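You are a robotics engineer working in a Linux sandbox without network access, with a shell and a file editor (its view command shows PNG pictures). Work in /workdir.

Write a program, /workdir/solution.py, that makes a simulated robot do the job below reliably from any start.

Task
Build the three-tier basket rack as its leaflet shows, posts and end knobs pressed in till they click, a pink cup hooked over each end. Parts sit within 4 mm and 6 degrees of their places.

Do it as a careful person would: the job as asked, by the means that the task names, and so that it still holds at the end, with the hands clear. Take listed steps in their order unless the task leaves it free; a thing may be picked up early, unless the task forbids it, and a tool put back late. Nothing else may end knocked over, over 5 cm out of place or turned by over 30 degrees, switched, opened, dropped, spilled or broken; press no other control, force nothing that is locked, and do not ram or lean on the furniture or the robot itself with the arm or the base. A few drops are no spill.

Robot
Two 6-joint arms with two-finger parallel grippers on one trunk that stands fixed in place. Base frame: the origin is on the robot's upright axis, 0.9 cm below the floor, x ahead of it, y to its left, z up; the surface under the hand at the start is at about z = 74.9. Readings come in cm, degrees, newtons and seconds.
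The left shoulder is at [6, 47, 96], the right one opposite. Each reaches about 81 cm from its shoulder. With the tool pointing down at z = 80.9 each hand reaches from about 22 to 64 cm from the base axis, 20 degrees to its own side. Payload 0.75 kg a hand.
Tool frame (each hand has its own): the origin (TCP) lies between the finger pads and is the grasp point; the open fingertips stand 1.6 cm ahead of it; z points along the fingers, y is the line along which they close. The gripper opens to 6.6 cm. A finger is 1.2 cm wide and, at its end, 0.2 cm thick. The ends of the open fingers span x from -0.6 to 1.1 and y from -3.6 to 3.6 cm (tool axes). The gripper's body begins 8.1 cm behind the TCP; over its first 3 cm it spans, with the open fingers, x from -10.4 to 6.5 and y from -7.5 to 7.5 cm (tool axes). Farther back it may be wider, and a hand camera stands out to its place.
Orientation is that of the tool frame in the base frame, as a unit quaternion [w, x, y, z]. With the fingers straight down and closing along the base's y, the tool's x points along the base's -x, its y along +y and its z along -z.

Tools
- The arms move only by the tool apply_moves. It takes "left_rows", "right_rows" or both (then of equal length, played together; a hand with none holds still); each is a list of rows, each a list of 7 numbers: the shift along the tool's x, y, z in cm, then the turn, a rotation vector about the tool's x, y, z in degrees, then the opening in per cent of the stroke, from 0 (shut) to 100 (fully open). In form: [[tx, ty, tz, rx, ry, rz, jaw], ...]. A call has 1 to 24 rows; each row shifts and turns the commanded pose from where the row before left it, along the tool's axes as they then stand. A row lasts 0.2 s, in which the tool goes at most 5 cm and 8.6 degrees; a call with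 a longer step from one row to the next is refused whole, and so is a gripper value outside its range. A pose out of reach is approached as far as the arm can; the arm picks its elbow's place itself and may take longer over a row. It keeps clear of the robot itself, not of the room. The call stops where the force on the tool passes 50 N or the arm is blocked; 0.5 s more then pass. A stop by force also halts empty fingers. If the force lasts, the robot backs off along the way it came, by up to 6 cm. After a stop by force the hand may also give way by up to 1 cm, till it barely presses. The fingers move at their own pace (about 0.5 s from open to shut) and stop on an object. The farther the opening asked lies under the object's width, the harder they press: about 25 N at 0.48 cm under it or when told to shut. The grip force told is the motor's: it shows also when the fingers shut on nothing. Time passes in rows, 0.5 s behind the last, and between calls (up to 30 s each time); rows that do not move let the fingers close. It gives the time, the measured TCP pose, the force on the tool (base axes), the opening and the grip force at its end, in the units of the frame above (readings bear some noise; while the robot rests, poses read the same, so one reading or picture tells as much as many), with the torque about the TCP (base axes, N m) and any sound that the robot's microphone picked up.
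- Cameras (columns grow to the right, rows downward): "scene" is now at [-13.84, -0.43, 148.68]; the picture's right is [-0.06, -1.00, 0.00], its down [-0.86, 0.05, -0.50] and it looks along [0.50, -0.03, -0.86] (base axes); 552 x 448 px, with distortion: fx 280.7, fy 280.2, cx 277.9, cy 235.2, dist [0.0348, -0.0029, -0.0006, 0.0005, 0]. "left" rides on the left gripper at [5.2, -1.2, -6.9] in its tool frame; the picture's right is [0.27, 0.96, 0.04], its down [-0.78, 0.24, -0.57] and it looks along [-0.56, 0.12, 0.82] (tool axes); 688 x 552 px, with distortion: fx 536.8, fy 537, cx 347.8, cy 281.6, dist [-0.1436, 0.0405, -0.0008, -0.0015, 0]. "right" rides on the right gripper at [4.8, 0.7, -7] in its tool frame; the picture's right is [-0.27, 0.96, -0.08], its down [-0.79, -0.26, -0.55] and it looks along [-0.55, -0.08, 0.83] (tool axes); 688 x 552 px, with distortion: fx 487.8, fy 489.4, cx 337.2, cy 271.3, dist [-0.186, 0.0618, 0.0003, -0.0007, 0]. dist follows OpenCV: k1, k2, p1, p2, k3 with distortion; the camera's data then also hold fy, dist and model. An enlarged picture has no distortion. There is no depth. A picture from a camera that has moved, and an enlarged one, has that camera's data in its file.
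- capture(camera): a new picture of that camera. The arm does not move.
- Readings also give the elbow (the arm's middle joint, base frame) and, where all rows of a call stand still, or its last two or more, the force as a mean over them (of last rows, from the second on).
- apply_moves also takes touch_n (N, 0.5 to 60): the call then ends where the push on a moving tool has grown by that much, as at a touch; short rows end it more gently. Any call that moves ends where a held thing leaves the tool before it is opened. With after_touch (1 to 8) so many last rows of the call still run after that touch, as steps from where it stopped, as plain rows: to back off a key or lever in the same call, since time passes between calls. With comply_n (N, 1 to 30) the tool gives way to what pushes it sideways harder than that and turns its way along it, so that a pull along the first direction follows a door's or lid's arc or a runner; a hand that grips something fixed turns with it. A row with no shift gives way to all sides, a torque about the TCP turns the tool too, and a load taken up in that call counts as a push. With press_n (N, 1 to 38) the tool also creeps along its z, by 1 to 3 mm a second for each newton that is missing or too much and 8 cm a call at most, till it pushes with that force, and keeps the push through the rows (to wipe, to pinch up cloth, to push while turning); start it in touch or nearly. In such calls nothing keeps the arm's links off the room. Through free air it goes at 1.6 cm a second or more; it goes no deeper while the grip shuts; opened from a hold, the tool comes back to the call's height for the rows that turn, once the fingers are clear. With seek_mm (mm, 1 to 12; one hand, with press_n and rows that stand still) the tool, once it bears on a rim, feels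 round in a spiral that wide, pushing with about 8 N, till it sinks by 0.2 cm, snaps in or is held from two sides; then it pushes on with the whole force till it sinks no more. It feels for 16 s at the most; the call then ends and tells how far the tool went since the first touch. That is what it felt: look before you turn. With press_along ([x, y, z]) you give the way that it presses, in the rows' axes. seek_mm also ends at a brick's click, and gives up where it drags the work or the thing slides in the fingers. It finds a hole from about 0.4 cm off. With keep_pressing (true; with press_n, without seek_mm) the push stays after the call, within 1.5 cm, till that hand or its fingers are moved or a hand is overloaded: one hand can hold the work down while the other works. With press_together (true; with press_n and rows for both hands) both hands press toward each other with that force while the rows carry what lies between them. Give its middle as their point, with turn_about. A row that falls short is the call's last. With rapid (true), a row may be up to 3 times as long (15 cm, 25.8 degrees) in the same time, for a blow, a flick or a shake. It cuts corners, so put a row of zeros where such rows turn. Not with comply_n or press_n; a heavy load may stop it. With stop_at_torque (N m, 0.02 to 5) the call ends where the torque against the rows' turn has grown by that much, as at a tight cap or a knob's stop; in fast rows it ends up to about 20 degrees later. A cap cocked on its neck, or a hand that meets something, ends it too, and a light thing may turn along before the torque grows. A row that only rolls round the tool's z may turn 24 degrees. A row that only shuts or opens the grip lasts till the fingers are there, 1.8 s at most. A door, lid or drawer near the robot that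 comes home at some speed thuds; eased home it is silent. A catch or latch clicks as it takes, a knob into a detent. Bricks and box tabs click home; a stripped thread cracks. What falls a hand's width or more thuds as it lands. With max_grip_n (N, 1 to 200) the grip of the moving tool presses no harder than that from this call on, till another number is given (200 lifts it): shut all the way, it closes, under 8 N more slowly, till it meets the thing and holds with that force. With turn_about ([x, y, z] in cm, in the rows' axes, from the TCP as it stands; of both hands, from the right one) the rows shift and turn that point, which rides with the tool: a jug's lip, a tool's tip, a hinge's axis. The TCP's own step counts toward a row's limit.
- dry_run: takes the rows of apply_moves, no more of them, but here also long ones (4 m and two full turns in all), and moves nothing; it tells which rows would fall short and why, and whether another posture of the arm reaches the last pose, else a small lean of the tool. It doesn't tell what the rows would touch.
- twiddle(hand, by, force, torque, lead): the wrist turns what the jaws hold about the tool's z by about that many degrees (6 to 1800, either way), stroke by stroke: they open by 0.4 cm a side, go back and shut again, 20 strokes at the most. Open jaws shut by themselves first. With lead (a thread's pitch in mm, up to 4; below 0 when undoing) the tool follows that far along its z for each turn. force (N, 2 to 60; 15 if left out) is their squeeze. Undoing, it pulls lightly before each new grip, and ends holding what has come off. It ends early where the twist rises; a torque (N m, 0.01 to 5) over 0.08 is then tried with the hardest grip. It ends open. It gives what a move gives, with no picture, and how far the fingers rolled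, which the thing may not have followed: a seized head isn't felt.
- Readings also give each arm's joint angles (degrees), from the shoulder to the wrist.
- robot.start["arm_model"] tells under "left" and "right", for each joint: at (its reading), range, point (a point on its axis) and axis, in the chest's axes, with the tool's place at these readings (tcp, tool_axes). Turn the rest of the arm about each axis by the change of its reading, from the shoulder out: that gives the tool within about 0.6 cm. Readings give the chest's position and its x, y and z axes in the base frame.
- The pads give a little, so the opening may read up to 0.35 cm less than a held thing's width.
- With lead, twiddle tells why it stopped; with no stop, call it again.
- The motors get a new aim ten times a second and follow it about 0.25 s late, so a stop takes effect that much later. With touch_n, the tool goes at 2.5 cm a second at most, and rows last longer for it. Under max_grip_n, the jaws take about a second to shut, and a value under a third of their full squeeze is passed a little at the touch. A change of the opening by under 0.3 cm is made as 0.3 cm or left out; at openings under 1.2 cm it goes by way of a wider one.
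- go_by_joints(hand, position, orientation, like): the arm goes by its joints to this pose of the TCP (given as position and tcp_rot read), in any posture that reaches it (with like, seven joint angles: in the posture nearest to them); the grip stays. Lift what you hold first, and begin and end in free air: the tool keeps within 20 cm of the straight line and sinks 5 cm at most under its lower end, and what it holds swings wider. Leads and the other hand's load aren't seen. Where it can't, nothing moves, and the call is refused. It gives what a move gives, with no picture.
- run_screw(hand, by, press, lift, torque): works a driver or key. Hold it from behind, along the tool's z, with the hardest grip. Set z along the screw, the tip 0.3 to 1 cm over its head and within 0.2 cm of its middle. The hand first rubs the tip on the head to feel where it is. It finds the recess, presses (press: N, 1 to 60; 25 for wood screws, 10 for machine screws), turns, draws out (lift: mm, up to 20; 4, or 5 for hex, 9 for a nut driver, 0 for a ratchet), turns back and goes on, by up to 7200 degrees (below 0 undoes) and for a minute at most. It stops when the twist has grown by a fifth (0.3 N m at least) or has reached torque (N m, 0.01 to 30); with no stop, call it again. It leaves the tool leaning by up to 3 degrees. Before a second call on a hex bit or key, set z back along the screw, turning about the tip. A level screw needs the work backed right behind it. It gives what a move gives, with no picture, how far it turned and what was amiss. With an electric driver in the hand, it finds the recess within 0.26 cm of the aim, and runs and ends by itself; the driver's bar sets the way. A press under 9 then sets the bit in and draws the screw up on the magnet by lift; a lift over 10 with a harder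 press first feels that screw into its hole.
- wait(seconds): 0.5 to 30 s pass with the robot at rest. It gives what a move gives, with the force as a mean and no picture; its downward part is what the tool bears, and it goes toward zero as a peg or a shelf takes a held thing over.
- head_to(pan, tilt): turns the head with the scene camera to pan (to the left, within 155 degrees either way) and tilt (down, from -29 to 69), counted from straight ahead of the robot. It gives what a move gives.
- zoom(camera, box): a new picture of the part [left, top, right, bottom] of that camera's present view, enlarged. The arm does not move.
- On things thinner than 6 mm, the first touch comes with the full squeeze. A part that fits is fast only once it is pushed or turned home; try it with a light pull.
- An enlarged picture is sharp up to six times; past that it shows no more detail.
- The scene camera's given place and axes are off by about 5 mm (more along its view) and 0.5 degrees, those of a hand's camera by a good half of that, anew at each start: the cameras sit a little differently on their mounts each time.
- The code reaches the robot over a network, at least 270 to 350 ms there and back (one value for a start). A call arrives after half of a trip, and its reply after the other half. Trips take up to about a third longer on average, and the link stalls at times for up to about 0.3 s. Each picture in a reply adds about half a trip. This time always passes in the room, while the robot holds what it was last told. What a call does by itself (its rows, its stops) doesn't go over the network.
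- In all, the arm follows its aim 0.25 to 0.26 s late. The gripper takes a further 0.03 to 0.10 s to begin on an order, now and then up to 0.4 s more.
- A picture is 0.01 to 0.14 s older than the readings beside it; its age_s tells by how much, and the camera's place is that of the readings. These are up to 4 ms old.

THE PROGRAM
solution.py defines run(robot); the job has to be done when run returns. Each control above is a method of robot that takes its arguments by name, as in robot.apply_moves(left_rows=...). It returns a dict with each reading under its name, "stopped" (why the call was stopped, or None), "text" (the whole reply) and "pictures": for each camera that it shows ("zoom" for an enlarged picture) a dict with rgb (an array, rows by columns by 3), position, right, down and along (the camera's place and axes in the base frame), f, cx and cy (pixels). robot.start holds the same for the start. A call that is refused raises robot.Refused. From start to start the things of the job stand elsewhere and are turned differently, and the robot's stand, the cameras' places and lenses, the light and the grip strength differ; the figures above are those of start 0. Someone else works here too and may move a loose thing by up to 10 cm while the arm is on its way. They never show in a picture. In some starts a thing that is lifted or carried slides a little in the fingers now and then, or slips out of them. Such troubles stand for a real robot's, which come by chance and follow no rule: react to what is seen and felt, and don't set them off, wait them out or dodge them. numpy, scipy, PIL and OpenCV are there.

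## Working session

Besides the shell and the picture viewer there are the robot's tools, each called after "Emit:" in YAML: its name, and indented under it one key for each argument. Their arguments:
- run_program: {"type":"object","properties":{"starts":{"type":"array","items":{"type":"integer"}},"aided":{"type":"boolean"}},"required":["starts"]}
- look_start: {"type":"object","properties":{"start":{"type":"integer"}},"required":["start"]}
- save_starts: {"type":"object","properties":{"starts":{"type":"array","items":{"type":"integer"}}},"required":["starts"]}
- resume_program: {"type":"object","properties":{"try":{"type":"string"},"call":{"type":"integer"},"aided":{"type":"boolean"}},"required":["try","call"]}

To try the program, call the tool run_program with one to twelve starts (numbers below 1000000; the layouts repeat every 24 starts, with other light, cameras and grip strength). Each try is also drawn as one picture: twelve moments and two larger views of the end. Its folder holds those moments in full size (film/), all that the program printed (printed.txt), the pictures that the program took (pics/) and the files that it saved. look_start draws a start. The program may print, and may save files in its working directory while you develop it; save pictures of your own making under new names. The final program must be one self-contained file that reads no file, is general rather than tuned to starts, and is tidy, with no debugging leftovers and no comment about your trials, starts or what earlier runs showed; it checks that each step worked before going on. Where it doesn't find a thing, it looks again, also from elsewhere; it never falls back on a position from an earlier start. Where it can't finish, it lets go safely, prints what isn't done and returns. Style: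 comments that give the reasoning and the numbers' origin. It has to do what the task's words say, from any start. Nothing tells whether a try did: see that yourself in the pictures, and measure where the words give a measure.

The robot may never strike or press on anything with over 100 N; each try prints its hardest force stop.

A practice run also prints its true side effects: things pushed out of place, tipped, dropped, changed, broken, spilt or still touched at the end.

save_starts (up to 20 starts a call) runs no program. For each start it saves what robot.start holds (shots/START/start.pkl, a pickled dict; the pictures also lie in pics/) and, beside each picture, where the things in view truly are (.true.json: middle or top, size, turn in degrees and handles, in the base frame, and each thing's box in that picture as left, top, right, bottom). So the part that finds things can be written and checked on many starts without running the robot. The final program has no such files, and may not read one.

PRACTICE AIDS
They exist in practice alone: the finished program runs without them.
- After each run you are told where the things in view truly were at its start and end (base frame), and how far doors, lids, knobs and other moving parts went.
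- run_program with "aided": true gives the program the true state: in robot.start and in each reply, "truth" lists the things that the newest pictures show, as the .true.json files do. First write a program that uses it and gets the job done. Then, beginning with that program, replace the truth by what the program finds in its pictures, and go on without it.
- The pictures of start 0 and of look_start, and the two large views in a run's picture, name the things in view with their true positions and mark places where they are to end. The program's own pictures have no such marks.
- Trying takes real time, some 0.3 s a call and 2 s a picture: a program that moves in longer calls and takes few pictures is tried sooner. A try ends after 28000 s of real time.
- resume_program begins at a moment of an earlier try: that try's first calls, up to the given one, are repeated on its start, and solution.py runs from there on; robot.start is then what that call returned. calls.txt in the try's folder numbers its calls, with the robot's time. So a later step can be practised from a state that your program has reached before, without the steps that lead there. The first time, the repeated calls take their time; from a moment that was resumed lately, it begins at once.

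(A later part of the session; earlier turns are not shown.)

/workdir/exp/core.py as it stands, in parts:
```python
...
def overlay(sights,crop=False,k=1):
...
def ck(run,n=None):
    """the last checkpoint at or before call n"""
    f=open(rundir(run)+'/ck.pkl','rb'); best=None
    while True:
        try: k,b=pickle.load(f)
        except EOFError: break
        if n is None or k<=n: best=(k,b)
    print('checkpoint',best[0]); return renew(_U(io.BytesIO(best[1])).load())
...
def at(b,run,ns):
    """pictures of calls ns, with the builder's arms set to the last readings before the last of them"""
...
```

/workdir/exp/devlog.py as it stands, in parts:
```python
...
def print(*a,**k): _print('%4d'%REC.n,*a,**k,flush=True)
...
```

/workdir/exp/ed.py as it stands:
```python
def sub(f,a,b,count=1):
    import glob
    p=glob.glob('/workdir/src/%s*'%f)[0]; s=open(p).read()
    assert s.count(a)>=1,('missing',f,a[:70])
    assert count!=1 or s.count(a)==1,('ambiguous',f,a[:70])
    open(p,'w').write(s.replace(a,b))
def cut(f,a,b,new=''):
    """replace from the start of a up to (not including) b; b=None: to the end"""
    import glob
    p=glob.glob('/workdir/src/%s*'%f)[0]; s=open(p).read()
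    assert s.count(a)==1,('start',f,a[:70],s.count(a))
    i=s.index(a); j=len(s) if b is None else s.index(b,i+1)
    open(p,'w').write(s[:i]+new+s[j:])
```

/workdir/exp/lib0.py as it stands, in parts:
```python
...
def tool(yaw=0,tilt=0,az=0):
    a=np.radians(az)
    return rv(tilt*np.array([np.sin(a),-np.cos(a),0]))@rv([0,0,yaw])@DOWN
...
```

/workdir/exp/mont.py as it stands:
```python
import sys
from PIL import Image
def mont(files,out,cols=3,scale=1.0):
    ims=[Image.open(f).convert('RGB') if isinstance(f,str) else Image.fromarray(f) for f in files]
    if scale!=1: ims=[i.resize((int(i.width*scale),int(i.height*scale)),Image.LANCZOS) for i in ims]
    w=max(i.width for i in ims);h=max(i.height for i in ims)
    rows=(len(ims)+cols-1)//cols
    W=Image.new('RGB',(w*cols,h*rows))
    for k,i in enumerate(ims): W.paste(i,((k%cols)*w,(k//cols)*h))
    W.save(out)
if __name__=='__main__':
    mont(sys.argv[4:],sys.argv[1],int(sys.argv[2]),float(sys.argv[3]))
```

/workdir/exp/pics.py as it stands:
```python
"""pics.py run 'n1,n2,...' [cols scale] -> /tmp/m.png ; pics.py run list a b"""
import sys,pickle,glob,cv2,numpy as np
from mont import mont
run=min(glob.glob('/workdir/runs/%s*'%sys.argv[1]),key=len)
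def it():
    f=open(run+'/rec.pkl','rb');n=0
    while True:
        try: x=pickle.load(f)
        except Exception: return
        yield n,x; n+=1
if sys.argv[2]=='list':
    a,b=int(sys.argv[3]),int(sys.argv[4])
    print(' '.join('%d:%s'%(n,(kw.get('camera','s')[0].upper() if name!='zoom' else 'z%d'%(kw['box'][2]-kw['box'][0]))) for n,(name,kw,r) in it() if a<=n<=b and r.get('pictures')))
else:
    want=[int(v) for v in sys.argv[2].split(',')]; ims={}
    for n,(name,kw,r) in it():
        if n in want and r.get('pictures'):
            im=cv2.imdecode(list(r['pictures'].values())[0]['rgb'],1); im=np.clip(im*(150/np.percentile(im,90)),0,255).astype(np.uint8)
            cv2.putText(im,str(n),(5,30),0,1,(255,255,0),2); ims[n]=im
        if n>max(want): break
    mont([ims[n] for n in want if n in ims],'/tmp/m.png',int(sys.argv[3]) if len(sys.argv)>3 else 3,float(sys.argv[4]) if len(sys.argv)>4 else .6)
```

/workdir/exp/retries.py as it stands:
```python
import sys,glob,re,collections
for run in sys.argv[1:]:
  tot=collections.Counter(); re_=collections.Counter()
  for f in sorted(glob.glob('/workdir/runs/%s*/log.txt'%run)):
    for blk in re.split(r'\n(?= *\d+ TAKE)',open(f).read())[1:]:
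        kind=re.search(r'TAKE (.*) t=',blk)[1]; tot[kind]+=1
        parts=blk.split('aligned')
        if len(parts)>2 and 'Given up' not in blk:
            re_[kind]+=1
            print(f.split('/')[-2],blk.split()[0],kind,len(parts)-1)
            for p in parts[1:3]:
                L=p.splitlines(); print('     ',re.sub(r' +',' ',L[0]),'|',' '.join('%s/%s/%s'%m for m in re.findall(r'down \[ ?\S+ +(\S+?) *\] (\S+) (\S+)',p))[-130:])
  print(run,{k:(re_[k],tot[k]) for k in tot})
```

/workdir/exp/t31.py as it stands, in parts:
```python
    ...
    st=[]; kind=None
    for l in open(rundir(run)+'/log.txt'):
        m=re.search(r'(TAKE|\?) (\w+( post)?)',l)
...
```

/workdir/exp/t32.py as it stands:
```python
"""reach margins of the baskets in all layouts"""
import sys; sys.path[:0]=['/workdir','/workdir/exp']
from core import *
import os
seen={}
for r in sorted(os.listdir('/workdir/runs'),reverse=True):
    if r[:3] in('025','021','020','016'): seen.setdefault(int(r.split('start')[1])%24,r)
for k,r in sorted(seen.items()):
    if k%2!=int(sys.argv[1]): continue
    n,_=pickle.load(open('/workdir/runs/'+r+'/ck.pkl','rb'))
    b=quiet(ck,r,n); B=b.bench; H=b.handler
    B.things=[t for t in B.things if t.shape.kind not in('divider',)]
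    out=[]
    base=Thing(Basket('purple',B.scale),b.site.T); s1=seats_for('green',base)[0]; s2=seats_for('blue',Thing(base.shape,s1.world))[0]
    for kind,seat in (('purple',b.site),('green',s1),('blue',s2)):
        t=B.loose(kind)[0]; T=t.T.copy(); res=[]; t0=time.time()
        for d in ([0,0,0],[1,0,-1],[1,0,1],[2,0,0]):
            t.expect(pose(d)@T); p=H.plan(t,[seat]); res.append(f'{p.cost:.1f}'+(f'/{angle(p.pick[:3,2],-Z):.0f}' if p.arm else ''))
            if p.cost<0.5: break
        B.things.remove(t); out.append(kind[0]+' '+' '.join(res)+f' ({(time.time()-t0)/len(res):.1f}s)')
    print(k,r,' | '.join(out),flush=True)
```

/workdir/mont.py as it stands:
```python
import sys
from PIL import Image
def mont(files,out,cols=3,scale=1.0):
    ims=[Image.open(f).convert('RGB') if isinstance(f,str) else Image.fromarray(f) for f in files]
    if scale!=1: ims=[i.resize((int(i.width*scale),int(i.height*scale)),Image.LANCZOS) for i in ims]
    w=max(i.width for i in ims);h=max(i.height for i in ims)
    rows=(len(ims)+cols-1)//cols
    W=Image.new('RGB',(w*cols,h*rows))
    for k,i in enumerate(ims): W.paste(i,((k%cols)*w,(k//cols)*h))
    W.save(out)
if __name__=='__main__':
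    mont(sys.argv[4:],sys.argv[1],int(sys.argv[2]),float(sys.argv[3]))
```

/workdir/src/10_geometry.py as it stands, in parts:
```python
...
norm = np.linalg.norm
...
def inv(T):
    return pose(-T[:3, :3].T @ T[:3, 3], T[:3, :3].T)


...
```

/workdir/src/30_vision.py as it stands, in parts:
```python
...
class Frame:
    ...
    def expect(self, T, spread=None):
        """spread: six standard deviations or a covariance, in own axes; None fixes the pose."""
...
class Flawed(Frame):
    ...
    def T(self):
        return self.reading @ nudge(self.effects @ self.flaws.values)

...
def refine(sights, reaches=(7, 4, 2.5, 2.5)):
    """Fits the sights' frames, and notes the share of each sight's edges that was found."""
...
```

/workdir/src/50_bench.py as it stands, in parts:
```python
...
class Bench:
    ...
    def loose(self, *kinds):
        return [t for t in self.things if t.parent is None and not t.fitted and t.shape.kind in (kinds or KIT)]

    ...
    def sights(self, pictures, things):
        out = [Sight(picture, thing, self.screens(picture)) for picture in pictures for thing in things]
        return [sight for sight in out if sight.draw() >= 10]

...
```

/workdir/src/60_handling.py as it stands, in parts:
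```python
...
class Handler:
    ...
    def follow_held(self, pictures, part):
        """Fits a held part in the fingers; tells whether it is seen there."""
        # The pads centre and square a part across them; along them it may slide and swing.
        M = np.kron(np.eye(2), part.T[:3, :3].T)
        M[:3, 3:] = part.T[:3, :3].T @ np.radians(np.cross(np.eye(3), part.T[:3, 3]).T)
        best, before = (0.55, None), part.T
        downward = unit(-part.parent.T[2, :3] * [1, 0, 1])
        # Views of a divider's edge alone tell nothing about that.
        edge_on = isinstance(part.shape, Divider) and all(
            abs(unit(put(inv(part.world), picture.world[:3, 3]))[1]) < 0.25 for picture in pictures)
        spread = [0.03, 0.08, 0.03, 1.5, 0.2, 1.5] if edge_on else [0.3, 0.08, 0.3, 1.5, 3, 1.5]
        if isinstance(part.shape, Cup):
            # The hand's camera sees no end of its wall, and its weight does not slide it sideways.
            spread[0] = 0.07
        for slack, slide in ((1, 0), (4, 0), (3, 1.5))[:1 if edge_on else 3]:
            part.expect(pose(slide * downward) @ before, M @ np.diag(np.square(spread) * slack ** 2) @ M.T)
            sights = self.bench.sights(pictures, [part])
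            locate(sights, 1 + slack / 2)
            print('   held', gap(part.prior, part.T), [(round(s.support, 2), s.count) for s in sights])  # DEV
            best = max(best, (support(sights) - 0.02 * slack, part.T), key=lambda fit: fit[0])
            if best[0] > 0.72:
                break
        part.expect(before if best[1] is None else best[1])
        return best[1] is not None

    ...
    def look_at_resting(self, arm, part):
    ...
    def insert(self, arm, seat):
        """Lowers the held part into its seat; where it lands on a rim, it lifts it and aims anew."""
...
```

```bash
cd /workdir; grep -H -E "Setback|Given" runs/02[015]*/log.txt | sed -E 's/runs\///; s/\/log.txt//' | cut -c1-150 | awk '{k=$1; c[k]++; if (c[k]<=5) print}'
```

```text
020_start14: 191 Setback: there is no clear way for the left arm
020_start14: 223 Setback: there is no clear way for the left arm
020_start14: 255 Setback: there is no clear way for the left arm
020_start14: 285 Setback: there is no clear way for the left arm
020_start14: 320 Setback: there is no clear way for the left arm
020_start16: 215 Setback: the left arm was stopped: stopped in row 3 (left hand): the force on the tool passed its limit at 61 N (the readings are fro
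020_start16: 609 Setback: the divider does not sit in its place
020_start17: 384 Setback: the rack is not seen
020_start17: 427 Setback: the rack is not seen
020_start17: 471 Setback: the rack is not seen
020_start17: 516 Setback: the rack is not seen
020_start17: 554 Setback: the rack is not seen
020_start21: 840 Setback: there is no room to take the knob as it lies
020_start31: 159 Setback: the purple basket does not stand flat on its site
020_start31: 237 Setback: the purple does not go into its seat
020_start31: 238 Setback: there is no clear way for the left arm
020_start31: 239 Setback: there is no clear way for the left arm
020_start31: 240 Setback: there is no clear way for the left arm
020_start44: 886 Setback: the cup is not where it was
021_start24: 888 Setback: the knob is not seen in the fingers
021_start24: 923 Setback: the knob is not where it was
021_start25: 740 Setback: there is no clear way for the right arm
021_start25: 781 Setback: there is no clear way for the right arm
021_start25: 814 Setback: the fingers missed the blue
021_start25: 841 Setback: there is no clear way for the right arm
021_start25: 874 Setback: the fingers missed the blue
021_start27: 343 Setback: the long post is not where it was
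021_start33: 382 Setback: the long post did not click
021_start33: 399 Setback: the long post did not click
021_start33: 415 Setback: the long post did not click
021_start33: 431 Setback: the long post did not click
021_start33: 447 Setback: the long post did not click
021_start40: 206 Setback: the fingers do not get round the short post
021_start40: 771 Setback: no short post is to be seen
025_start30: 466 Setback: the right arm was stopped: stopped in row 5 (right hand): the held thing left the tool; the commanded pose is now the measur
025_start32: 682 Setback: no grip brings the blue to its place
025_start32: 706 Setback: the blue is not where it was thought to be
025_start32: 716 Setback: no grip brings the blue to its place
025_start32: 731 Setback: the blue is not where it was thought to be
025_start32: 741 Setback: no grip brings the blue to its place
025_start33: 184 Setback: the fingers do not get round the purple
025_start33: 506 Setback: the divider is not seen in the fingers
025_start39: 796 Setback: the knob is not where it was thought to be
025_start43: 786 Setback: the knob is not where it was thought to be
```

```bash
cd /workdir; exp/lg 025_start33 170 215 | cut -c1-170; echo; exp/lg 025_start33 488 620 "down|rack|press" | cut -c1-170; echo; exp/lg 025_start30 450 500 | cut -c1-170
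```

```text
 173 seated False [-0.04 0.08 -0.16 1.95 1.59 -1.03] [(1.0, 93), (0.49, 92)]
 173 TAKE purple t=426.5 right cost 0.49 open 2.3 tilt 16 [53.14 -2.98 76.99] -> [27.2 2. 78.53] [37. 52. 60. -12. 55. 44.]
 178 seen [-0.01 0.01 -0.] [0.08 -0.04 -0.02] [(0.74, 76), (0.95, 378)]
 184 at pick [-0.23 -0.24 -0.72] [0.33 0.27 0.08] [15.4 12.3 -3.3]
 184 Setback: the fingers do not get round the purple
 193 TAKE purple t=480.5 right cost 0.72 open 2.3 tilt 0 [53.13 -2.96 76.99] -> [27.2 2. 78.53] [38. 50. 65. 0. 66. -141.]
 197 seen [0.01 0.01 -0.] [-0.04 0.04 -0.01] [(0.87, 74), (0.99, 342)]
 202 at pick [-0.08 -0.08 -0.05] [-0.16 -0.12 0.05] [-9.6 -7.5 3.5]
 203 shut 0.24 0.32
 204 lifted [-0.22 -0.11 1.25] [-0.47 -0.8 -0.11] [0. -0.8 -9.1]
 208 held [-0.05 -0.09 -0.37 -0.01 1.72 -0.41] [(0.58, 16), (1.0, 308)]
 211 aligned 2 [0.09 0.35] 0.31 [-0.6 2.4 4.7]
 212 down [0.12 -0.01] 0.04 -0.3 0
 213 down [0.17 0.06] -0.25 5.2 0

 492 at pick [-0.08 -0.04 -0.02] [0.08 0.11 -0.21] [-5.2 -3.9 3.6]
 493 shut 0.2 0.32
 494 lifted [-0.22 -0.04 1.75] [0.71 0.68 0.12] [-0.3 -1. -8.8]
 498 held [-0. 0.09 -0.02 0.76 0.05 -0.02] [(0.85, 42), (0.95, 94)]
 502 held [-0.06 -0.01 0.08 -0.12 0.07 -0.29] [(0.95, 41), (0.97, 127)]
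 506 held [0. -0.08 -0.01 0.73 0.05 0.95] [(0.75, 40), (0.47, 104)]
 506 Setback: the divider is not seen in the fingers
 511 held [-0. -0.04 -0.01 -0.06 -0. -0.32] [(0.76, 41), (0.94, 78)]
 515 held [-0.06 0. -0.23 0. 0.5 0.9] [(0.93, 41), (0.85, 166)]
 519 held [-0. 0. -0.01 -0.11 -0.01 -0.83] [(0.73, 41), (0.99, 73)]
 521 aligned 2 [0.06 1.88] 0.47 [1.2 -0.7 4.3]
 527 held [0.04 0. -0.26 0.07 -0.37 0.75] [(0.93, 42), (0.86, 166)]
 531 held [0. 0.04 -0. -0.25 -0. -0.75] [(0.85, 40), (1.0, 77)]
 535 aligned 4 [0.07 1.74] 0.58 [-1.4 -0.2 3.4]
 542 held [-0.01 -0.04 0. 0.23 0.19 0.69] [(0.93, 42), (0.85, 167)]
 546 held [0. 0.03 -0. -0.32 -0. -0.61] [(0.85, 40), (1.0, 77)]
 548 aligned 2 [0.09 1.83] 0.44 [0.4 1.6 5.3]
 556 held [-0.03 -0.03 0.02 0.34 0.4 0.7] [(0.93, 41), (0.84, 167)]
 560 held [0. 0.04 -0. -0.31 -0.01 -0.73] [(0.85, 39), (1.0, 74)]
 564 aligned 4 [0.18 1.58] 0.6 [-0.4 0.3 4.7]
 571 held [0. -0.03 -0.02 0.29 -0. 0.7] [(0.93, 42), (0.86, 167)]
 575 held [-0. -0.03 -0.01 0. -0. -1.01] [(0.71, 41), (0.99, 76)]
 580 aligned 5 [0.07 1.84] 0.83 [14.4 10.6 5.7]
 586 held [-0. 0.02 -0.49 -0.01 0.41 1.1] [(0.92, 41), (0.88, 170)]
 590 held [0. 0.03 -0. -0.48 -0. -0.64] [(0.88, 41), (1.0, 78)]
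 592 aligned 2 [0.06 1.91] 0.25 [3.3 1.5 4.5]
 612 lost short post [45.72 15.05 78.55]
 612 ? short post 0.8 [65.01 35.3 75.36] 100
 618 studied [62.63 34.11 77.7] 99 172 0.46 3.6 [0.82, 0.35, 0.38]
 618 ? short post 0.93 [47.94 15.63 77.97] 28

 450 press [-0.19 0.14 0.07] -2.26 [-1. 1.2 24.1] 3
 451 press [-0.11 0.09 -0.03] -2.66 [5.4 6.6 33.2] 4
 453 TAKE green t=997.8 right cost 0.75 open 2.3 tilt 24 [70.62 -20.54 77.06] -> [27.82 0.72 89.31] [23. 56. 57. -22. 53. 59.]
 457 seen [0.1 -0.06 -0.07] [-0.33 0.22 -0.1] [(0.79, 83), (0.95, 327)]
 463 at pick [0.18 0.1 0.2] [-0.37 -0.21 -0.02] [4.1 3.8 5.]
 464 shut 0.22 0.29
 465 lifted [-0.22 -0.18 1.62] [0.6 0.55 -0.67] [6.9 3. -9.5]
 466 Setback: the right arm was stopped: stopped in row 5 (right hand): the held thing left the tool; the commanded pose is now the measured one
 466 lost green [70.79 -20.77 83.36]
 471 rack [-0.1 0.2 -0.39] [(0.87, 256)]
 477 ? green 0.97 [70.46 -21.19 77.01] 0
 477 TAKE green t=1027.1 right cost 0.70 open 2.3 tilt 24 [70.46 -21.19 77.01] -> [27.63 0.61 89.31] [24. 55. 60. -24. 53. -116.]
 481 seen [-0.02 -0.01 -0.08] [0.03 -0.43 0.03] [(0.91, 85), (0.95, 226)]
 486 at pick [-0.02 0.13 -0.15] [0.13 0.02 -0.33] [-11.2 -5.4 3.5]
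 487 shut 0.22 0.29
 488 lifted [-0.13 -0.03 1.92] [-0.08 -0.26 -0.07] [14.6 6.4 -8.2]
 493 held [0.22 0.14 0.09 0.02 0.61 0.54] [(0.61, 16), (0.94, 296)]
 493 rack [-0.01 -0.01 -0.16] [(0.88, 33), (0.94, 107), (0.98, 85), (0.98, 46)]
 496 held [0.01 -0.08 -0.06 -0.11 0.11 -0.25] [(0.73, 16), (0.96, 308)]
 496 rack [0.01 -0.01 0.03] [(0.96, 26), (0.92, 84), (0.94, 69), (0.95, 42)]
 498 aligned 2 [0.16 1.78] 0.09 [0.1 3. 5.8]
 499 down [0.17 1.29] 0.06 -0.6 4
 500 down [0.1 0.78] 0.12 -1.1 4
```

```bash
cd /workdir; exp/lg 025_start33 478 612 "held" | cut -c1-150; python3 exp/pics.py 025_start33 list 497 612
```

```text
 478 down [0.05 0.16] -0.01 1.2 4
 483 rack [-0.01 -0.04 0.01] [(0.83, 59), (0.94, 87)]
 483 seated True [0.04 0.02 -0.02 0.2 0.44 -0.23] [(0.9, 126), (0.96, 205)]
 483 TAKE divider t=1034.8 right cost 0.05 open 2.3 tilt 1 [46.27 -17.91 76.89] -> [27.32 -1.59 88.2] [35. 41. 81. 1. 58. 55.]
 487 seen [-0.17 -0.19 0.08] [0.52 -0.08 -0.58] [(0.96, 100), (0.98, 148)]
 492 at pick [-0.08 -0.04 -0.02] [0.08 0.11 -0.21] [-5.2 -3.9 3.6]
 493 shut 0.2 0.32
 494 lifted [-0.22 -0.04 1.75] [0.71 0.68 0.12] [-0.3 -1. -8.8]
 498 rack [0.03 -0.02 -0.13] [(0.63, 41), (0.98, 435)]
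 506 Setback: the divider is not seen in the fingers
 521 aligned 2 [0.06 1.88] 0.47 [1.2 -0.7 4.3]
 522 down [0.14 1.68] -0.3 4.5 4
 535 aligned 4 [0.07 1.74] 0.58 [-1.4 -0.2 3.4]
 536 down [0.18 1.48] -0.25 1.3 4
 537 down [0.23 1.35] -0.62 9.8 4
 548 aligned 2 [0.09 1.83] 0.44 [0.4 1.6 5.3]
 549 down [0.15 1.37] 0.06 -0.6 4
 550 down [0.06 1.35] -0.31 3.1 4
 551 down [0.27 1.31] -0.78 8.1 4
 564 aligned 4 [0.18 1.58] 0.6 [-0.4 0.3 4.7]
 565 down [0.11 1.37] -0.24 2.6 4
 566 down [0.37 1.37] -0.68 6.5 4
 580 aligned 5 [0.07 1.84] 0.83 [14.4 10.6 5.7]
 581 down [0.14 1.81] -0.73 6.9 4
 592 aligned 2 [0.06 1.91] 0.25 [3.3 1.5 4.5]
 593 down [0.2 1.43] 0.03 0.0 4
 594 down [0.2 1.33] -0.32 6.2 4
 596 down [0.29 3.05] 0.34 -4.5 4
 597 down [0.19 2.43] 0.11 -0.9 4
 598 down [0.06 2.28] -0.0 -0.6 4
 599 down [0.06 1.87] -0.05 -0.5 4
 600 down [0.02 1.5] -0.13 -1.0 4
 601 down [0.27 1.38] -0.55 4.4 4
 606 rack [0.01 0. 0.01] [(1.0, 464)]
 612 lost short post [45.72 15.05 78.55]
 612 ? short post 0.8 [65.01 35.3 75.36] 100
497:R 498:z92 501:R 502:z92 505:R 506:z92 510:R 511:z92 514:R 515:z92 518:R 519:z92 526:R 527:z92 530:R 531:z92 541:R 542:z92 545:R 546:z92 555:R 556:z92 559:R 560:z92 570:R 571:z92 574:R 575:z92 585:R 586:z92 589:R 590:z92 606:z92 607:z138 608:z138 609:z138 610:z138 611:z138 612:z138
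```

```bash
cd /workdir; python3 exp/retries.py 025; sed -n 181,265p src/40_arm.py
```

```text
025_start33 483 divider 6
       2 [0.06 1.88] 0.47 [ 1.2 -0.7 4.3] | 1.68/-0.3/4.5
       4 [0.07 1.74] 0.58 [-1.4 -0.2 3.4] | 1.48/-0.25/1.3 1.35/-0.62/9.8
025 {'knob': (0, 66), 'purple': (0, 11), 'divider': (1, 41), 'long post': (0, 40), 'green': (0, 11), 'short post': (0, 41), 'blue': (0, 12), 'cup': (0, 27)}
    # --- motion

    def friction(self):
        """The shoulder's friction grows with the lever of the arm's weight."""
        return FRICTION * [1, norm((self.aim[:3, 3] - self.shoulder)[:2]) / 50, 1, 1, 1, 1]

    def trail(self, aims):
        """The poses that the tool takes on its way through the aims, rather too low than too high.

        Joints that lift the arm trail by their friction and sag by as much again.
        """
        q = self.joints(self.reading())
        for aim in aims:
            wanted, reach = self.joints(aim), norm((aim[:3, 3] - self.shoulder)[:2])
            q = np.clip(q, wanted, wanted + [0, 0.5 + reach / 20, 1.2, 0, 0.8, 0])
            yield self.corrected(self.links(q)[0])

    def play(self, aims, opening=None, rest=1):
        """Sends the arm through a list of aims, one row each; rest rows stand still at the end."""
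        if opening is not None:
            self.opening = float(np.clip(opening, 0, STROKE))
        aims = list(aims)
        aims += [aims[-1] if aims else self.aim] * rest
        for first in range(0, len(aims), 24):
            part = [self.aim] + aims[first:first + 24]
            rows = [[float(v) for v in gap(a, b)] + [100 * self.opening / STROKE] for a, b in zip(part, part[1:])]
            reply = self.link.call("apply_moves", **{self.side + "_rows": rows})
            for change in np.diff([self.joints(aim) for aim in part], axis=0):
                self.slack = np.clip(self.slack + change, -self.friction(), self.friction())
            self.aim = self.reading() if reply["stopped"] else part[-1]
            self.astray |= bool(reply["stopped"]) or "out of reach" in reply["text"]
            if "out of reach" in reply["text"]: print('   SHORT', reply["text"].split("arm can:")[1][:130])  # DEV
            self.refresh()
            if reply["stopped"]:
                raise Setback(f"the {self.side} arm was stopped: {reply['stopped']}")

    def resync(self):
        """Makes the robot's commanded pose, which no reading tells, the pose that is read."""
        if self.astray:
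            reading = self.reading()
            x, y, z, w = Rotation.from_matrix(reading[:3, :3]).as_quat().tolist()
            with contextlib.suppress(Setback):
                self.link.call("go_by_joints", hand=self.side, position=reading[:3, 3].tolist(),
                               orientation=[w, x, y, z])
                self.aim, self.slack, self.astray = reading, np.zeros(6), False
                self.refresh()

    def steer(self, goal, pace=1.0, push=0.0):
        """Goes straight to the goal, and adds push newtons to its downward push there.

        The aims keep their present lead over the readings. A joint that has to
        turn the other way first gets its aim across its band of friction, or it
        would start late and the tool would swerve.
        """
        now, wanted = self.reading(), self.reading_for(goal)
        q = self.joints(now)
        change = self.joints(wanted) - q
        lead = self.joints(self.aim) - q
        lead += (self.friction() * np.sign(change) - self.slack) * np.minimum(abs(change) / 0.8, 1)
        _, points, axes = self.links(q)
        lead += np.degrees(np.cross(axes, (now[:3, 3] - points) / 100) @ (-push * Z) / STIFFNESS)
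        aims = [self.links(self.joints(T) + lead)[0] for T in between(now, wanted, pace)]
        self.play(between(self.aim, aims[0], 4.0) + aims[1:])

    def sweep(self, readings, pace=4.0):
        """Aims through the readings, straight in the joints."""
        aims = []
        for a, b in zip(readings, readings[1:]):
            qa, qb = self.joints(a), self.joints(b)
            count = 1
            while True:
                leg = [self.links(qa + (qb - qa) * t)[0] for t in np.linspace(0, 1, count + 1)]
                steps = np.array([gap(c, d) for c, d in zip(leg, leg[1:])])
                excess = max(norm(steps[:, :3], axis=1).max() / pace, norm(steps[:, 3:], axis=1).max() / 8)
                if excess <= 1:
                    break
                count = int(count * excess) + 1
            aims += leg[1:]
        return aims

    def picture(self):
        """A picture from the hand's camera, which hangs on the tool's frame as it is now."""
        return Picture(self.link.call("capture", camera=self.side)["pictures"][self.side], self.camera, self.grey)
```

```bash
cd /workdir; python3 exp/pics.py 025_start33 487,505,506,518,519,589,590,609,610 3 0.8; exp/lg 025_start33 612 760 "held|down|rack|press" | cut -c1-150 | head -50
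```

```text
 612 lost short post [45.72 15.05 78.55]
 612 ? short post 0.8 [65.01 35.3 75.36] 100
 618 studied [62.63 34.11 77.7] 99 172 0.46 3.6 [0.82, 0.35, 0.38]
 618 ? short post 0.93 [47.94 15.63 77.97] 28
 623 studied [47.94 15.64 77.92] 27 -167 0.38 3.6 [0.92, 0.24, 0.24]
 625 ? short post 0.98 [45.71 15.04 78.53] 0
 629 studied [45.71 15.04 78.58] 0 51 0.97 0 [0.98, 1.0, 0.99]
 629 TAKE divider t=1350.2 right cost 0.12 open 2.3 tilt 1 [46.34 -17.89 78.13] -> [27.33 -1.54 88.18] [36. 39. 82. 0. 58. -123.]
 634 seen [-0.14 0.03 -0.09] [-0.99 -0.03 0.5] [(0.99, 102), (0.94, 69)]
 639 at pick [-0. 0.13 0.01] [0.06 -0.16 -0.09] [0.6 0.3 2.8]
 640 shut 0.2 0.32
 641 lifted [-0.27 -0.21 1.6] [-0.65 -0.34 0.12] [-0.6 -0.3 -8.4]
 655 aligned 1 [0.05 4.46] 1.49 [4.8 12.5 3.9]
 668 seated True [0.02 -0.06 0.14 0.07 -0.14 -0.04] [(0.99, 114), (0.8, 123)]
 668 TAKE divider t=1417.6 right cost 0.58 open 2.3 tilt 32 [43.42 -25.29 76.98] -> [27.34 5.44 88.17] [20. 47. 76. 20. 83. 35.]
 672 seen [-0.01 0.03 -0.04] [-0.8 0.13 0.14] [(0.99, 137), (0.93, 148)]
 677 at pick [-0.08 -0.11 -0.03] [-0.07 0.01 0.34] [-4.4 -2.8 4.2]
 678 shut 0.2 0.32
 679 lifted [-0.31 -0.13 1.44] [0.85 0.64 0.53] [1.4 -0.1 -8.2]
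 695 aligned 3 [0.04 4.21] 1.5 [-2.9 -13.9 -2.2]
 708 seated True [0.04 -0.05 -0.01 -0.16 -0.03 0.1] [(1.0, 153)]
 708 TAKE short post t=1482.8 left cost 0.00 open 4.1 tilt 0 [44.17 32.35 78.57] -> [20.14 12.69 90.] [-21. 27. 105. -0. 48. -7.]
 714 seen [-0.06 0.01 0.01] [-0.05 -0.31 -0.88] [(0.93, 82), (0.99, 95)]
 714 rival short post 0.89 0.56
 719 at pick [-0.04 -0.02 -0.02] [-0.46 -0.06 -0.05] [0.5 0.9 4.9]
 720 shut 2.02 2.12
 721 lifted [-0.16 0. 1.75] [0.11 0.55 -0.08] [-2.5 0.4 -9.4]
 730 aligned 2 [0.03 1.78] 0.1 [2.2 -2.2 5.9]
 738 seated True [-0.06 0. 0.11 -0.19 0.52 -0.] [(0.92, 79), (0.77, 79)]
 741 PRESS left [-68. 5. 99. 0. 77. 7.] [-0.02 -0.03 0.3]
 744 TAKE short post t=1549.9 left cost 0.00 open 4.1 tilt 0 [42.88 27.01 78.55] -> [34.98 12.65 90.02] [-29. 28. 102. 0. 50. 4.]
 748 seen [-0.08 0.01 -0.07] [-0.09 0.1 -0.98] [(0.89, 81), (0.99, 88)]
 748 rival short post 0.91 0.69
 748 rival short post 0.89 0.54
 753 at pick [-0.26 0.07 -0.16] [0.06 0.45 -0.33] [-8. 5.7 1.6]
 754 shut 2.01 2.12
 755 lifted [-0.07 0.09 1.93] [-0.04 0.59 -0.09] [-1.4 0.9 -9.]
```

View /tmp/m.png

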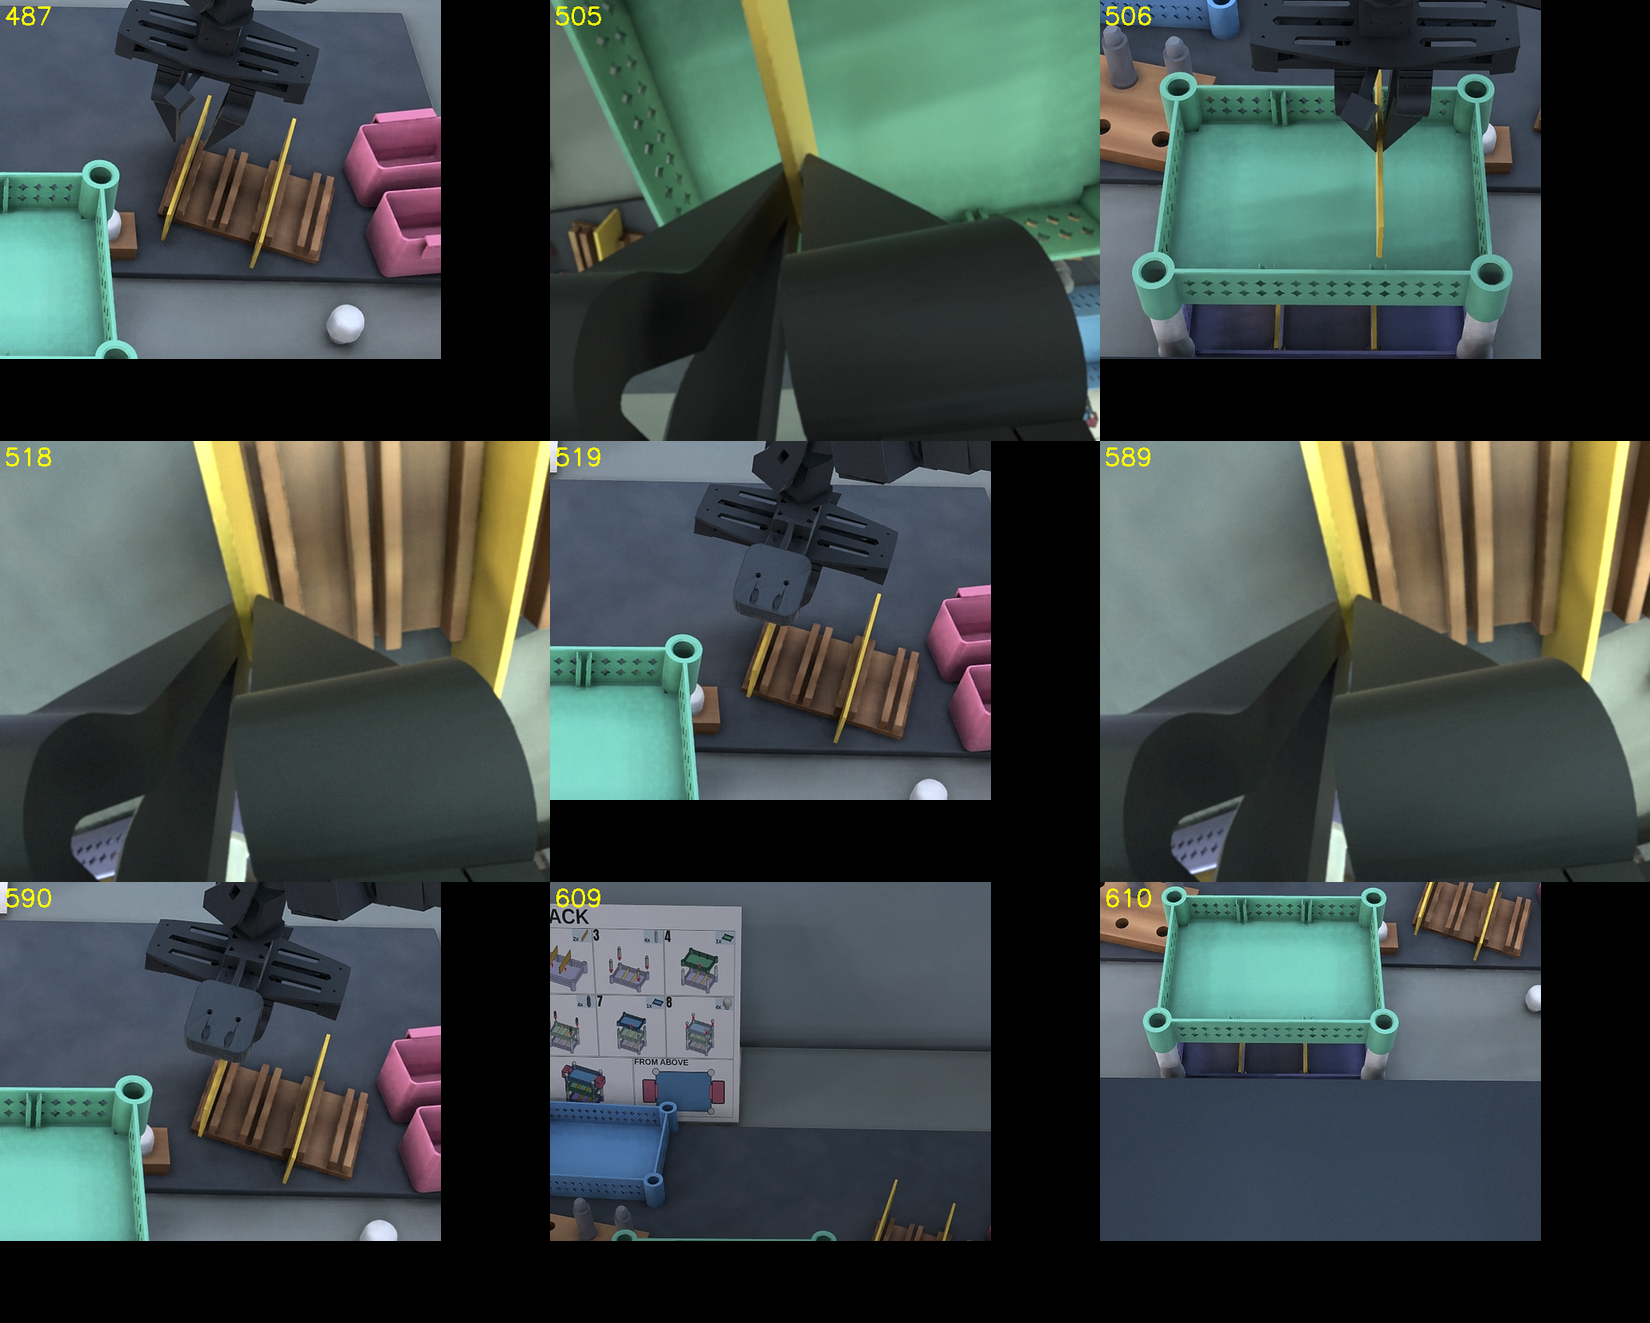

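```bash
cd /workdir; cat > /tmp/a.py <<'E'
import sys; sys.path[:0]=['/workdir','/workdir/exp']
from core import *
run='025_start33'
b=ck(run,484); B=b.bench; H=b.handler; arm=B.arms[1]
part=min(B.loose('divider'),key=lambda t:norm(t.middle-[46.27,-17.9,76.9]))
pics=at(b,run,[486,487]); H.look=lambda *a:pics; H.look_at_resting(arm,part)
at(b,run,[493]); part.expect(inv(arm.tool.T)@part.T); part.parent,part.sunk,arm.held=arm.tool,False,part
ims=[]
for n in (498,502,506):
    pics=at(b,run,[n-1,n]); print(H.follow_held(pics,part)); print(part.T[:3,3])
    s=B.sights(pics,[part]); refine(s,(2.5,)); print([x.support for x in s]); ims+=[overlay([x],600) for x in s]
cv2.imwrite('/tmp/m.png',np.vstack([np.hstack(ims[0::2]),np.hstack(ims[1::2])])[...,::-1])
E
python3 /tmp/a.py
```

```text
checkpoint 483
   seen [-0.17 -0.19  0.08] [ 0.52 -0.08 -0.58] [(0.96, 100), (0.98, 148)]
   held [-0.    0.09 -0.02  0.76  0.05 -0.02] [(0.85, 42), (0.95, 94)]
True
[ 0.24 -0.04  1.97]
[0.8478793501853943, 0.9468085169792175]
   held [-0.06 -0.01  0.08 -0.12  0.07 -0.29] [(0.95, 41), (0.97, 127)]
True
[ 0.18 -0.03  1.88]
[0.9454911351203918, 0.9747385382652283]
   held [ 0.   -0.08 -0.01  0.73  0.05  0.95] [(0.75, 40), (0.47, 104)]
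False
[ 0.18 -0.03  1.88]
[0.19512194395065308, 0.6138613820075989]
```

View /tmp/m.png

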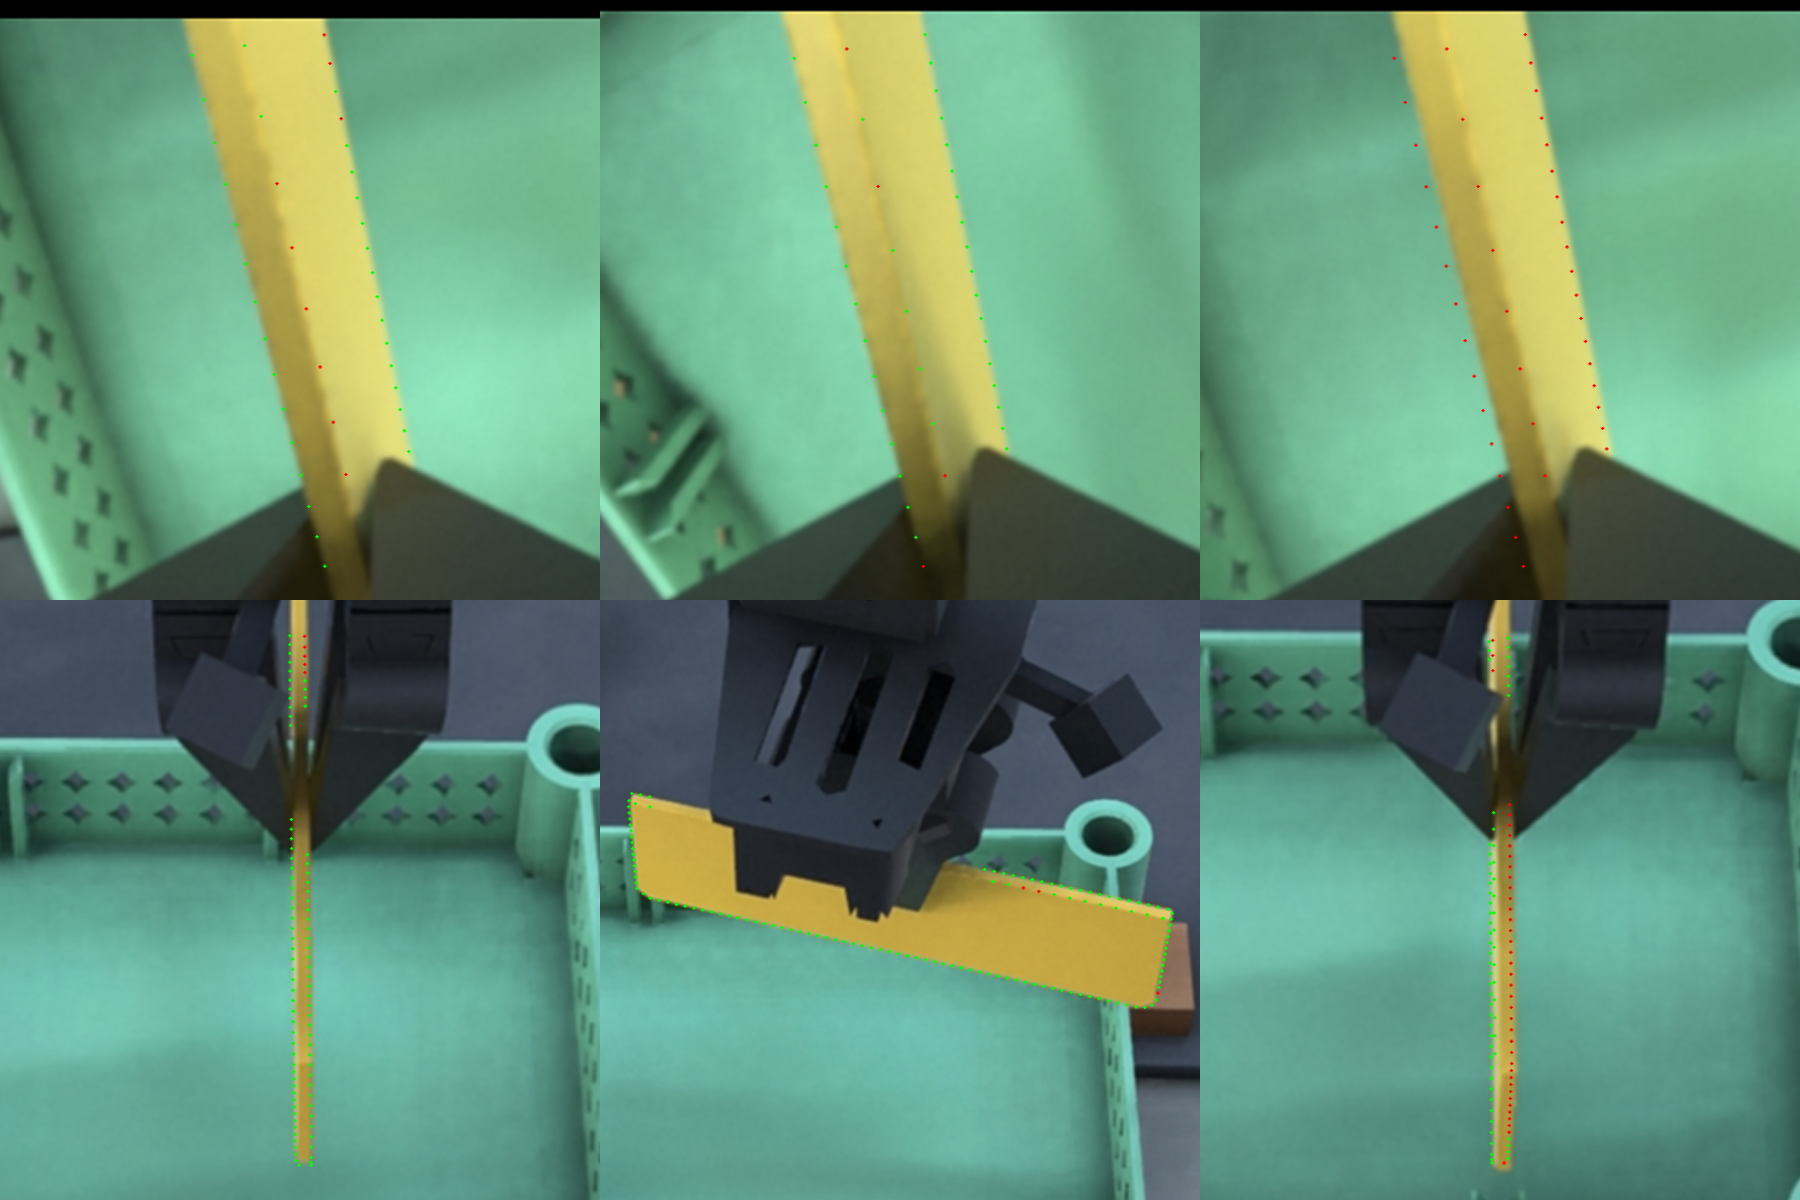

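```bash
cd /workdir; cat > /tmp/p.py <<'E'
import sys; sys.path.insert(0,'/workdir/exp')
from ed import *
sub('60','[:1 if edge_on else 3]','[:2 if edge_on else 3]')
E
python3 /tmp/p.py; sed -i 's/for n in (498,502,506)/for n in (498,502,506,511,515)/' /tmp/a.py; python3 /tmp/a.py; grep -h "held" runs/02[15]*/log.txt | python3 -c "
import sys,re
v=[]
for l in sys.stdin:
    s=[(float(a),int(b)) for a,b in re.findall(r'\(([\d.]+), (\d+)\)',l)]
    if s: v.append(sum(a*b for a,b in s)/(sum(b for a,b in s)+5))
import numpy as np
print(len(v),np.histogram(v,[0,.3,.4,.5,.57,.6,.65,.7,.75,.8,.9,1]))"
```

```text
checkpoint 483
   seen [-0.17 -0.19  0.08] [ 0.52 -0.08 -0.58] [(0.96, 100), (0.98, 148)]
   held [-0.    0.09 -0.02  0.76  0.05 -0.02] [(0.85, 42), (0.95, 94)]
True
[ 0.24 -0.04  1.97]
[0.8478793501853943, 0.9468085169792175]
   held [-0.06 -0.01  0.08 -0.12  0.07 -0.29] [(0.95, 41), (0.97, 127)]
True
[ 0.18 -0.03  1.88]
[0.9454911351203918, 0.9747385382652283]
   held [ 0.   -0.08 -0.01  0.73  0.05  0.95] [(0.75, 40), (0.47, 104)]
   held [-0.   -0.04 -0.23  0.22  0.62  0.75] [(0.83, 41), (0.78, 99)]
True
[0.17 0.   2.12]
[0.8501878380775452, 0.737864077091217]
   held [-0.    0.03 -0.01 -0.56 -0.01 -0.81] [(0.78, 41), (0.93, 81)]
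True
[ 0.17 -0.03  2.12]
[0.8048780560493469, 0.9259259104728699]
   held [-0.06 -0.03 -0.01  0.26 -0.14  0.6 ] [(0.93, 41), (0.85, 166)]
True
[ 0.11 -0.    2.13]
[0.9268292784690857, 0.849397599697113]
1153 (array([  0,   0,   0,  14,  11,  18,  27,  51,  76, 446, 510]), array([0.  , 0.3 , 0.4 , 0.5 , 0.57, 0.6 , 0.65, 0.7 , 0.75, 0.8 , 0.9 ,
       1.  ]))
```

```bash
cd /workdir; cp -r src bak/src_026; ./mk; python3 exp/lint.py; df -h /workdir | tail -1; du -sh runs; rm -rf runs/023_* runs/017_* runs/018_*
```

```text
/dev/vda        252G   15G   67G  19% /
14G	runs
```

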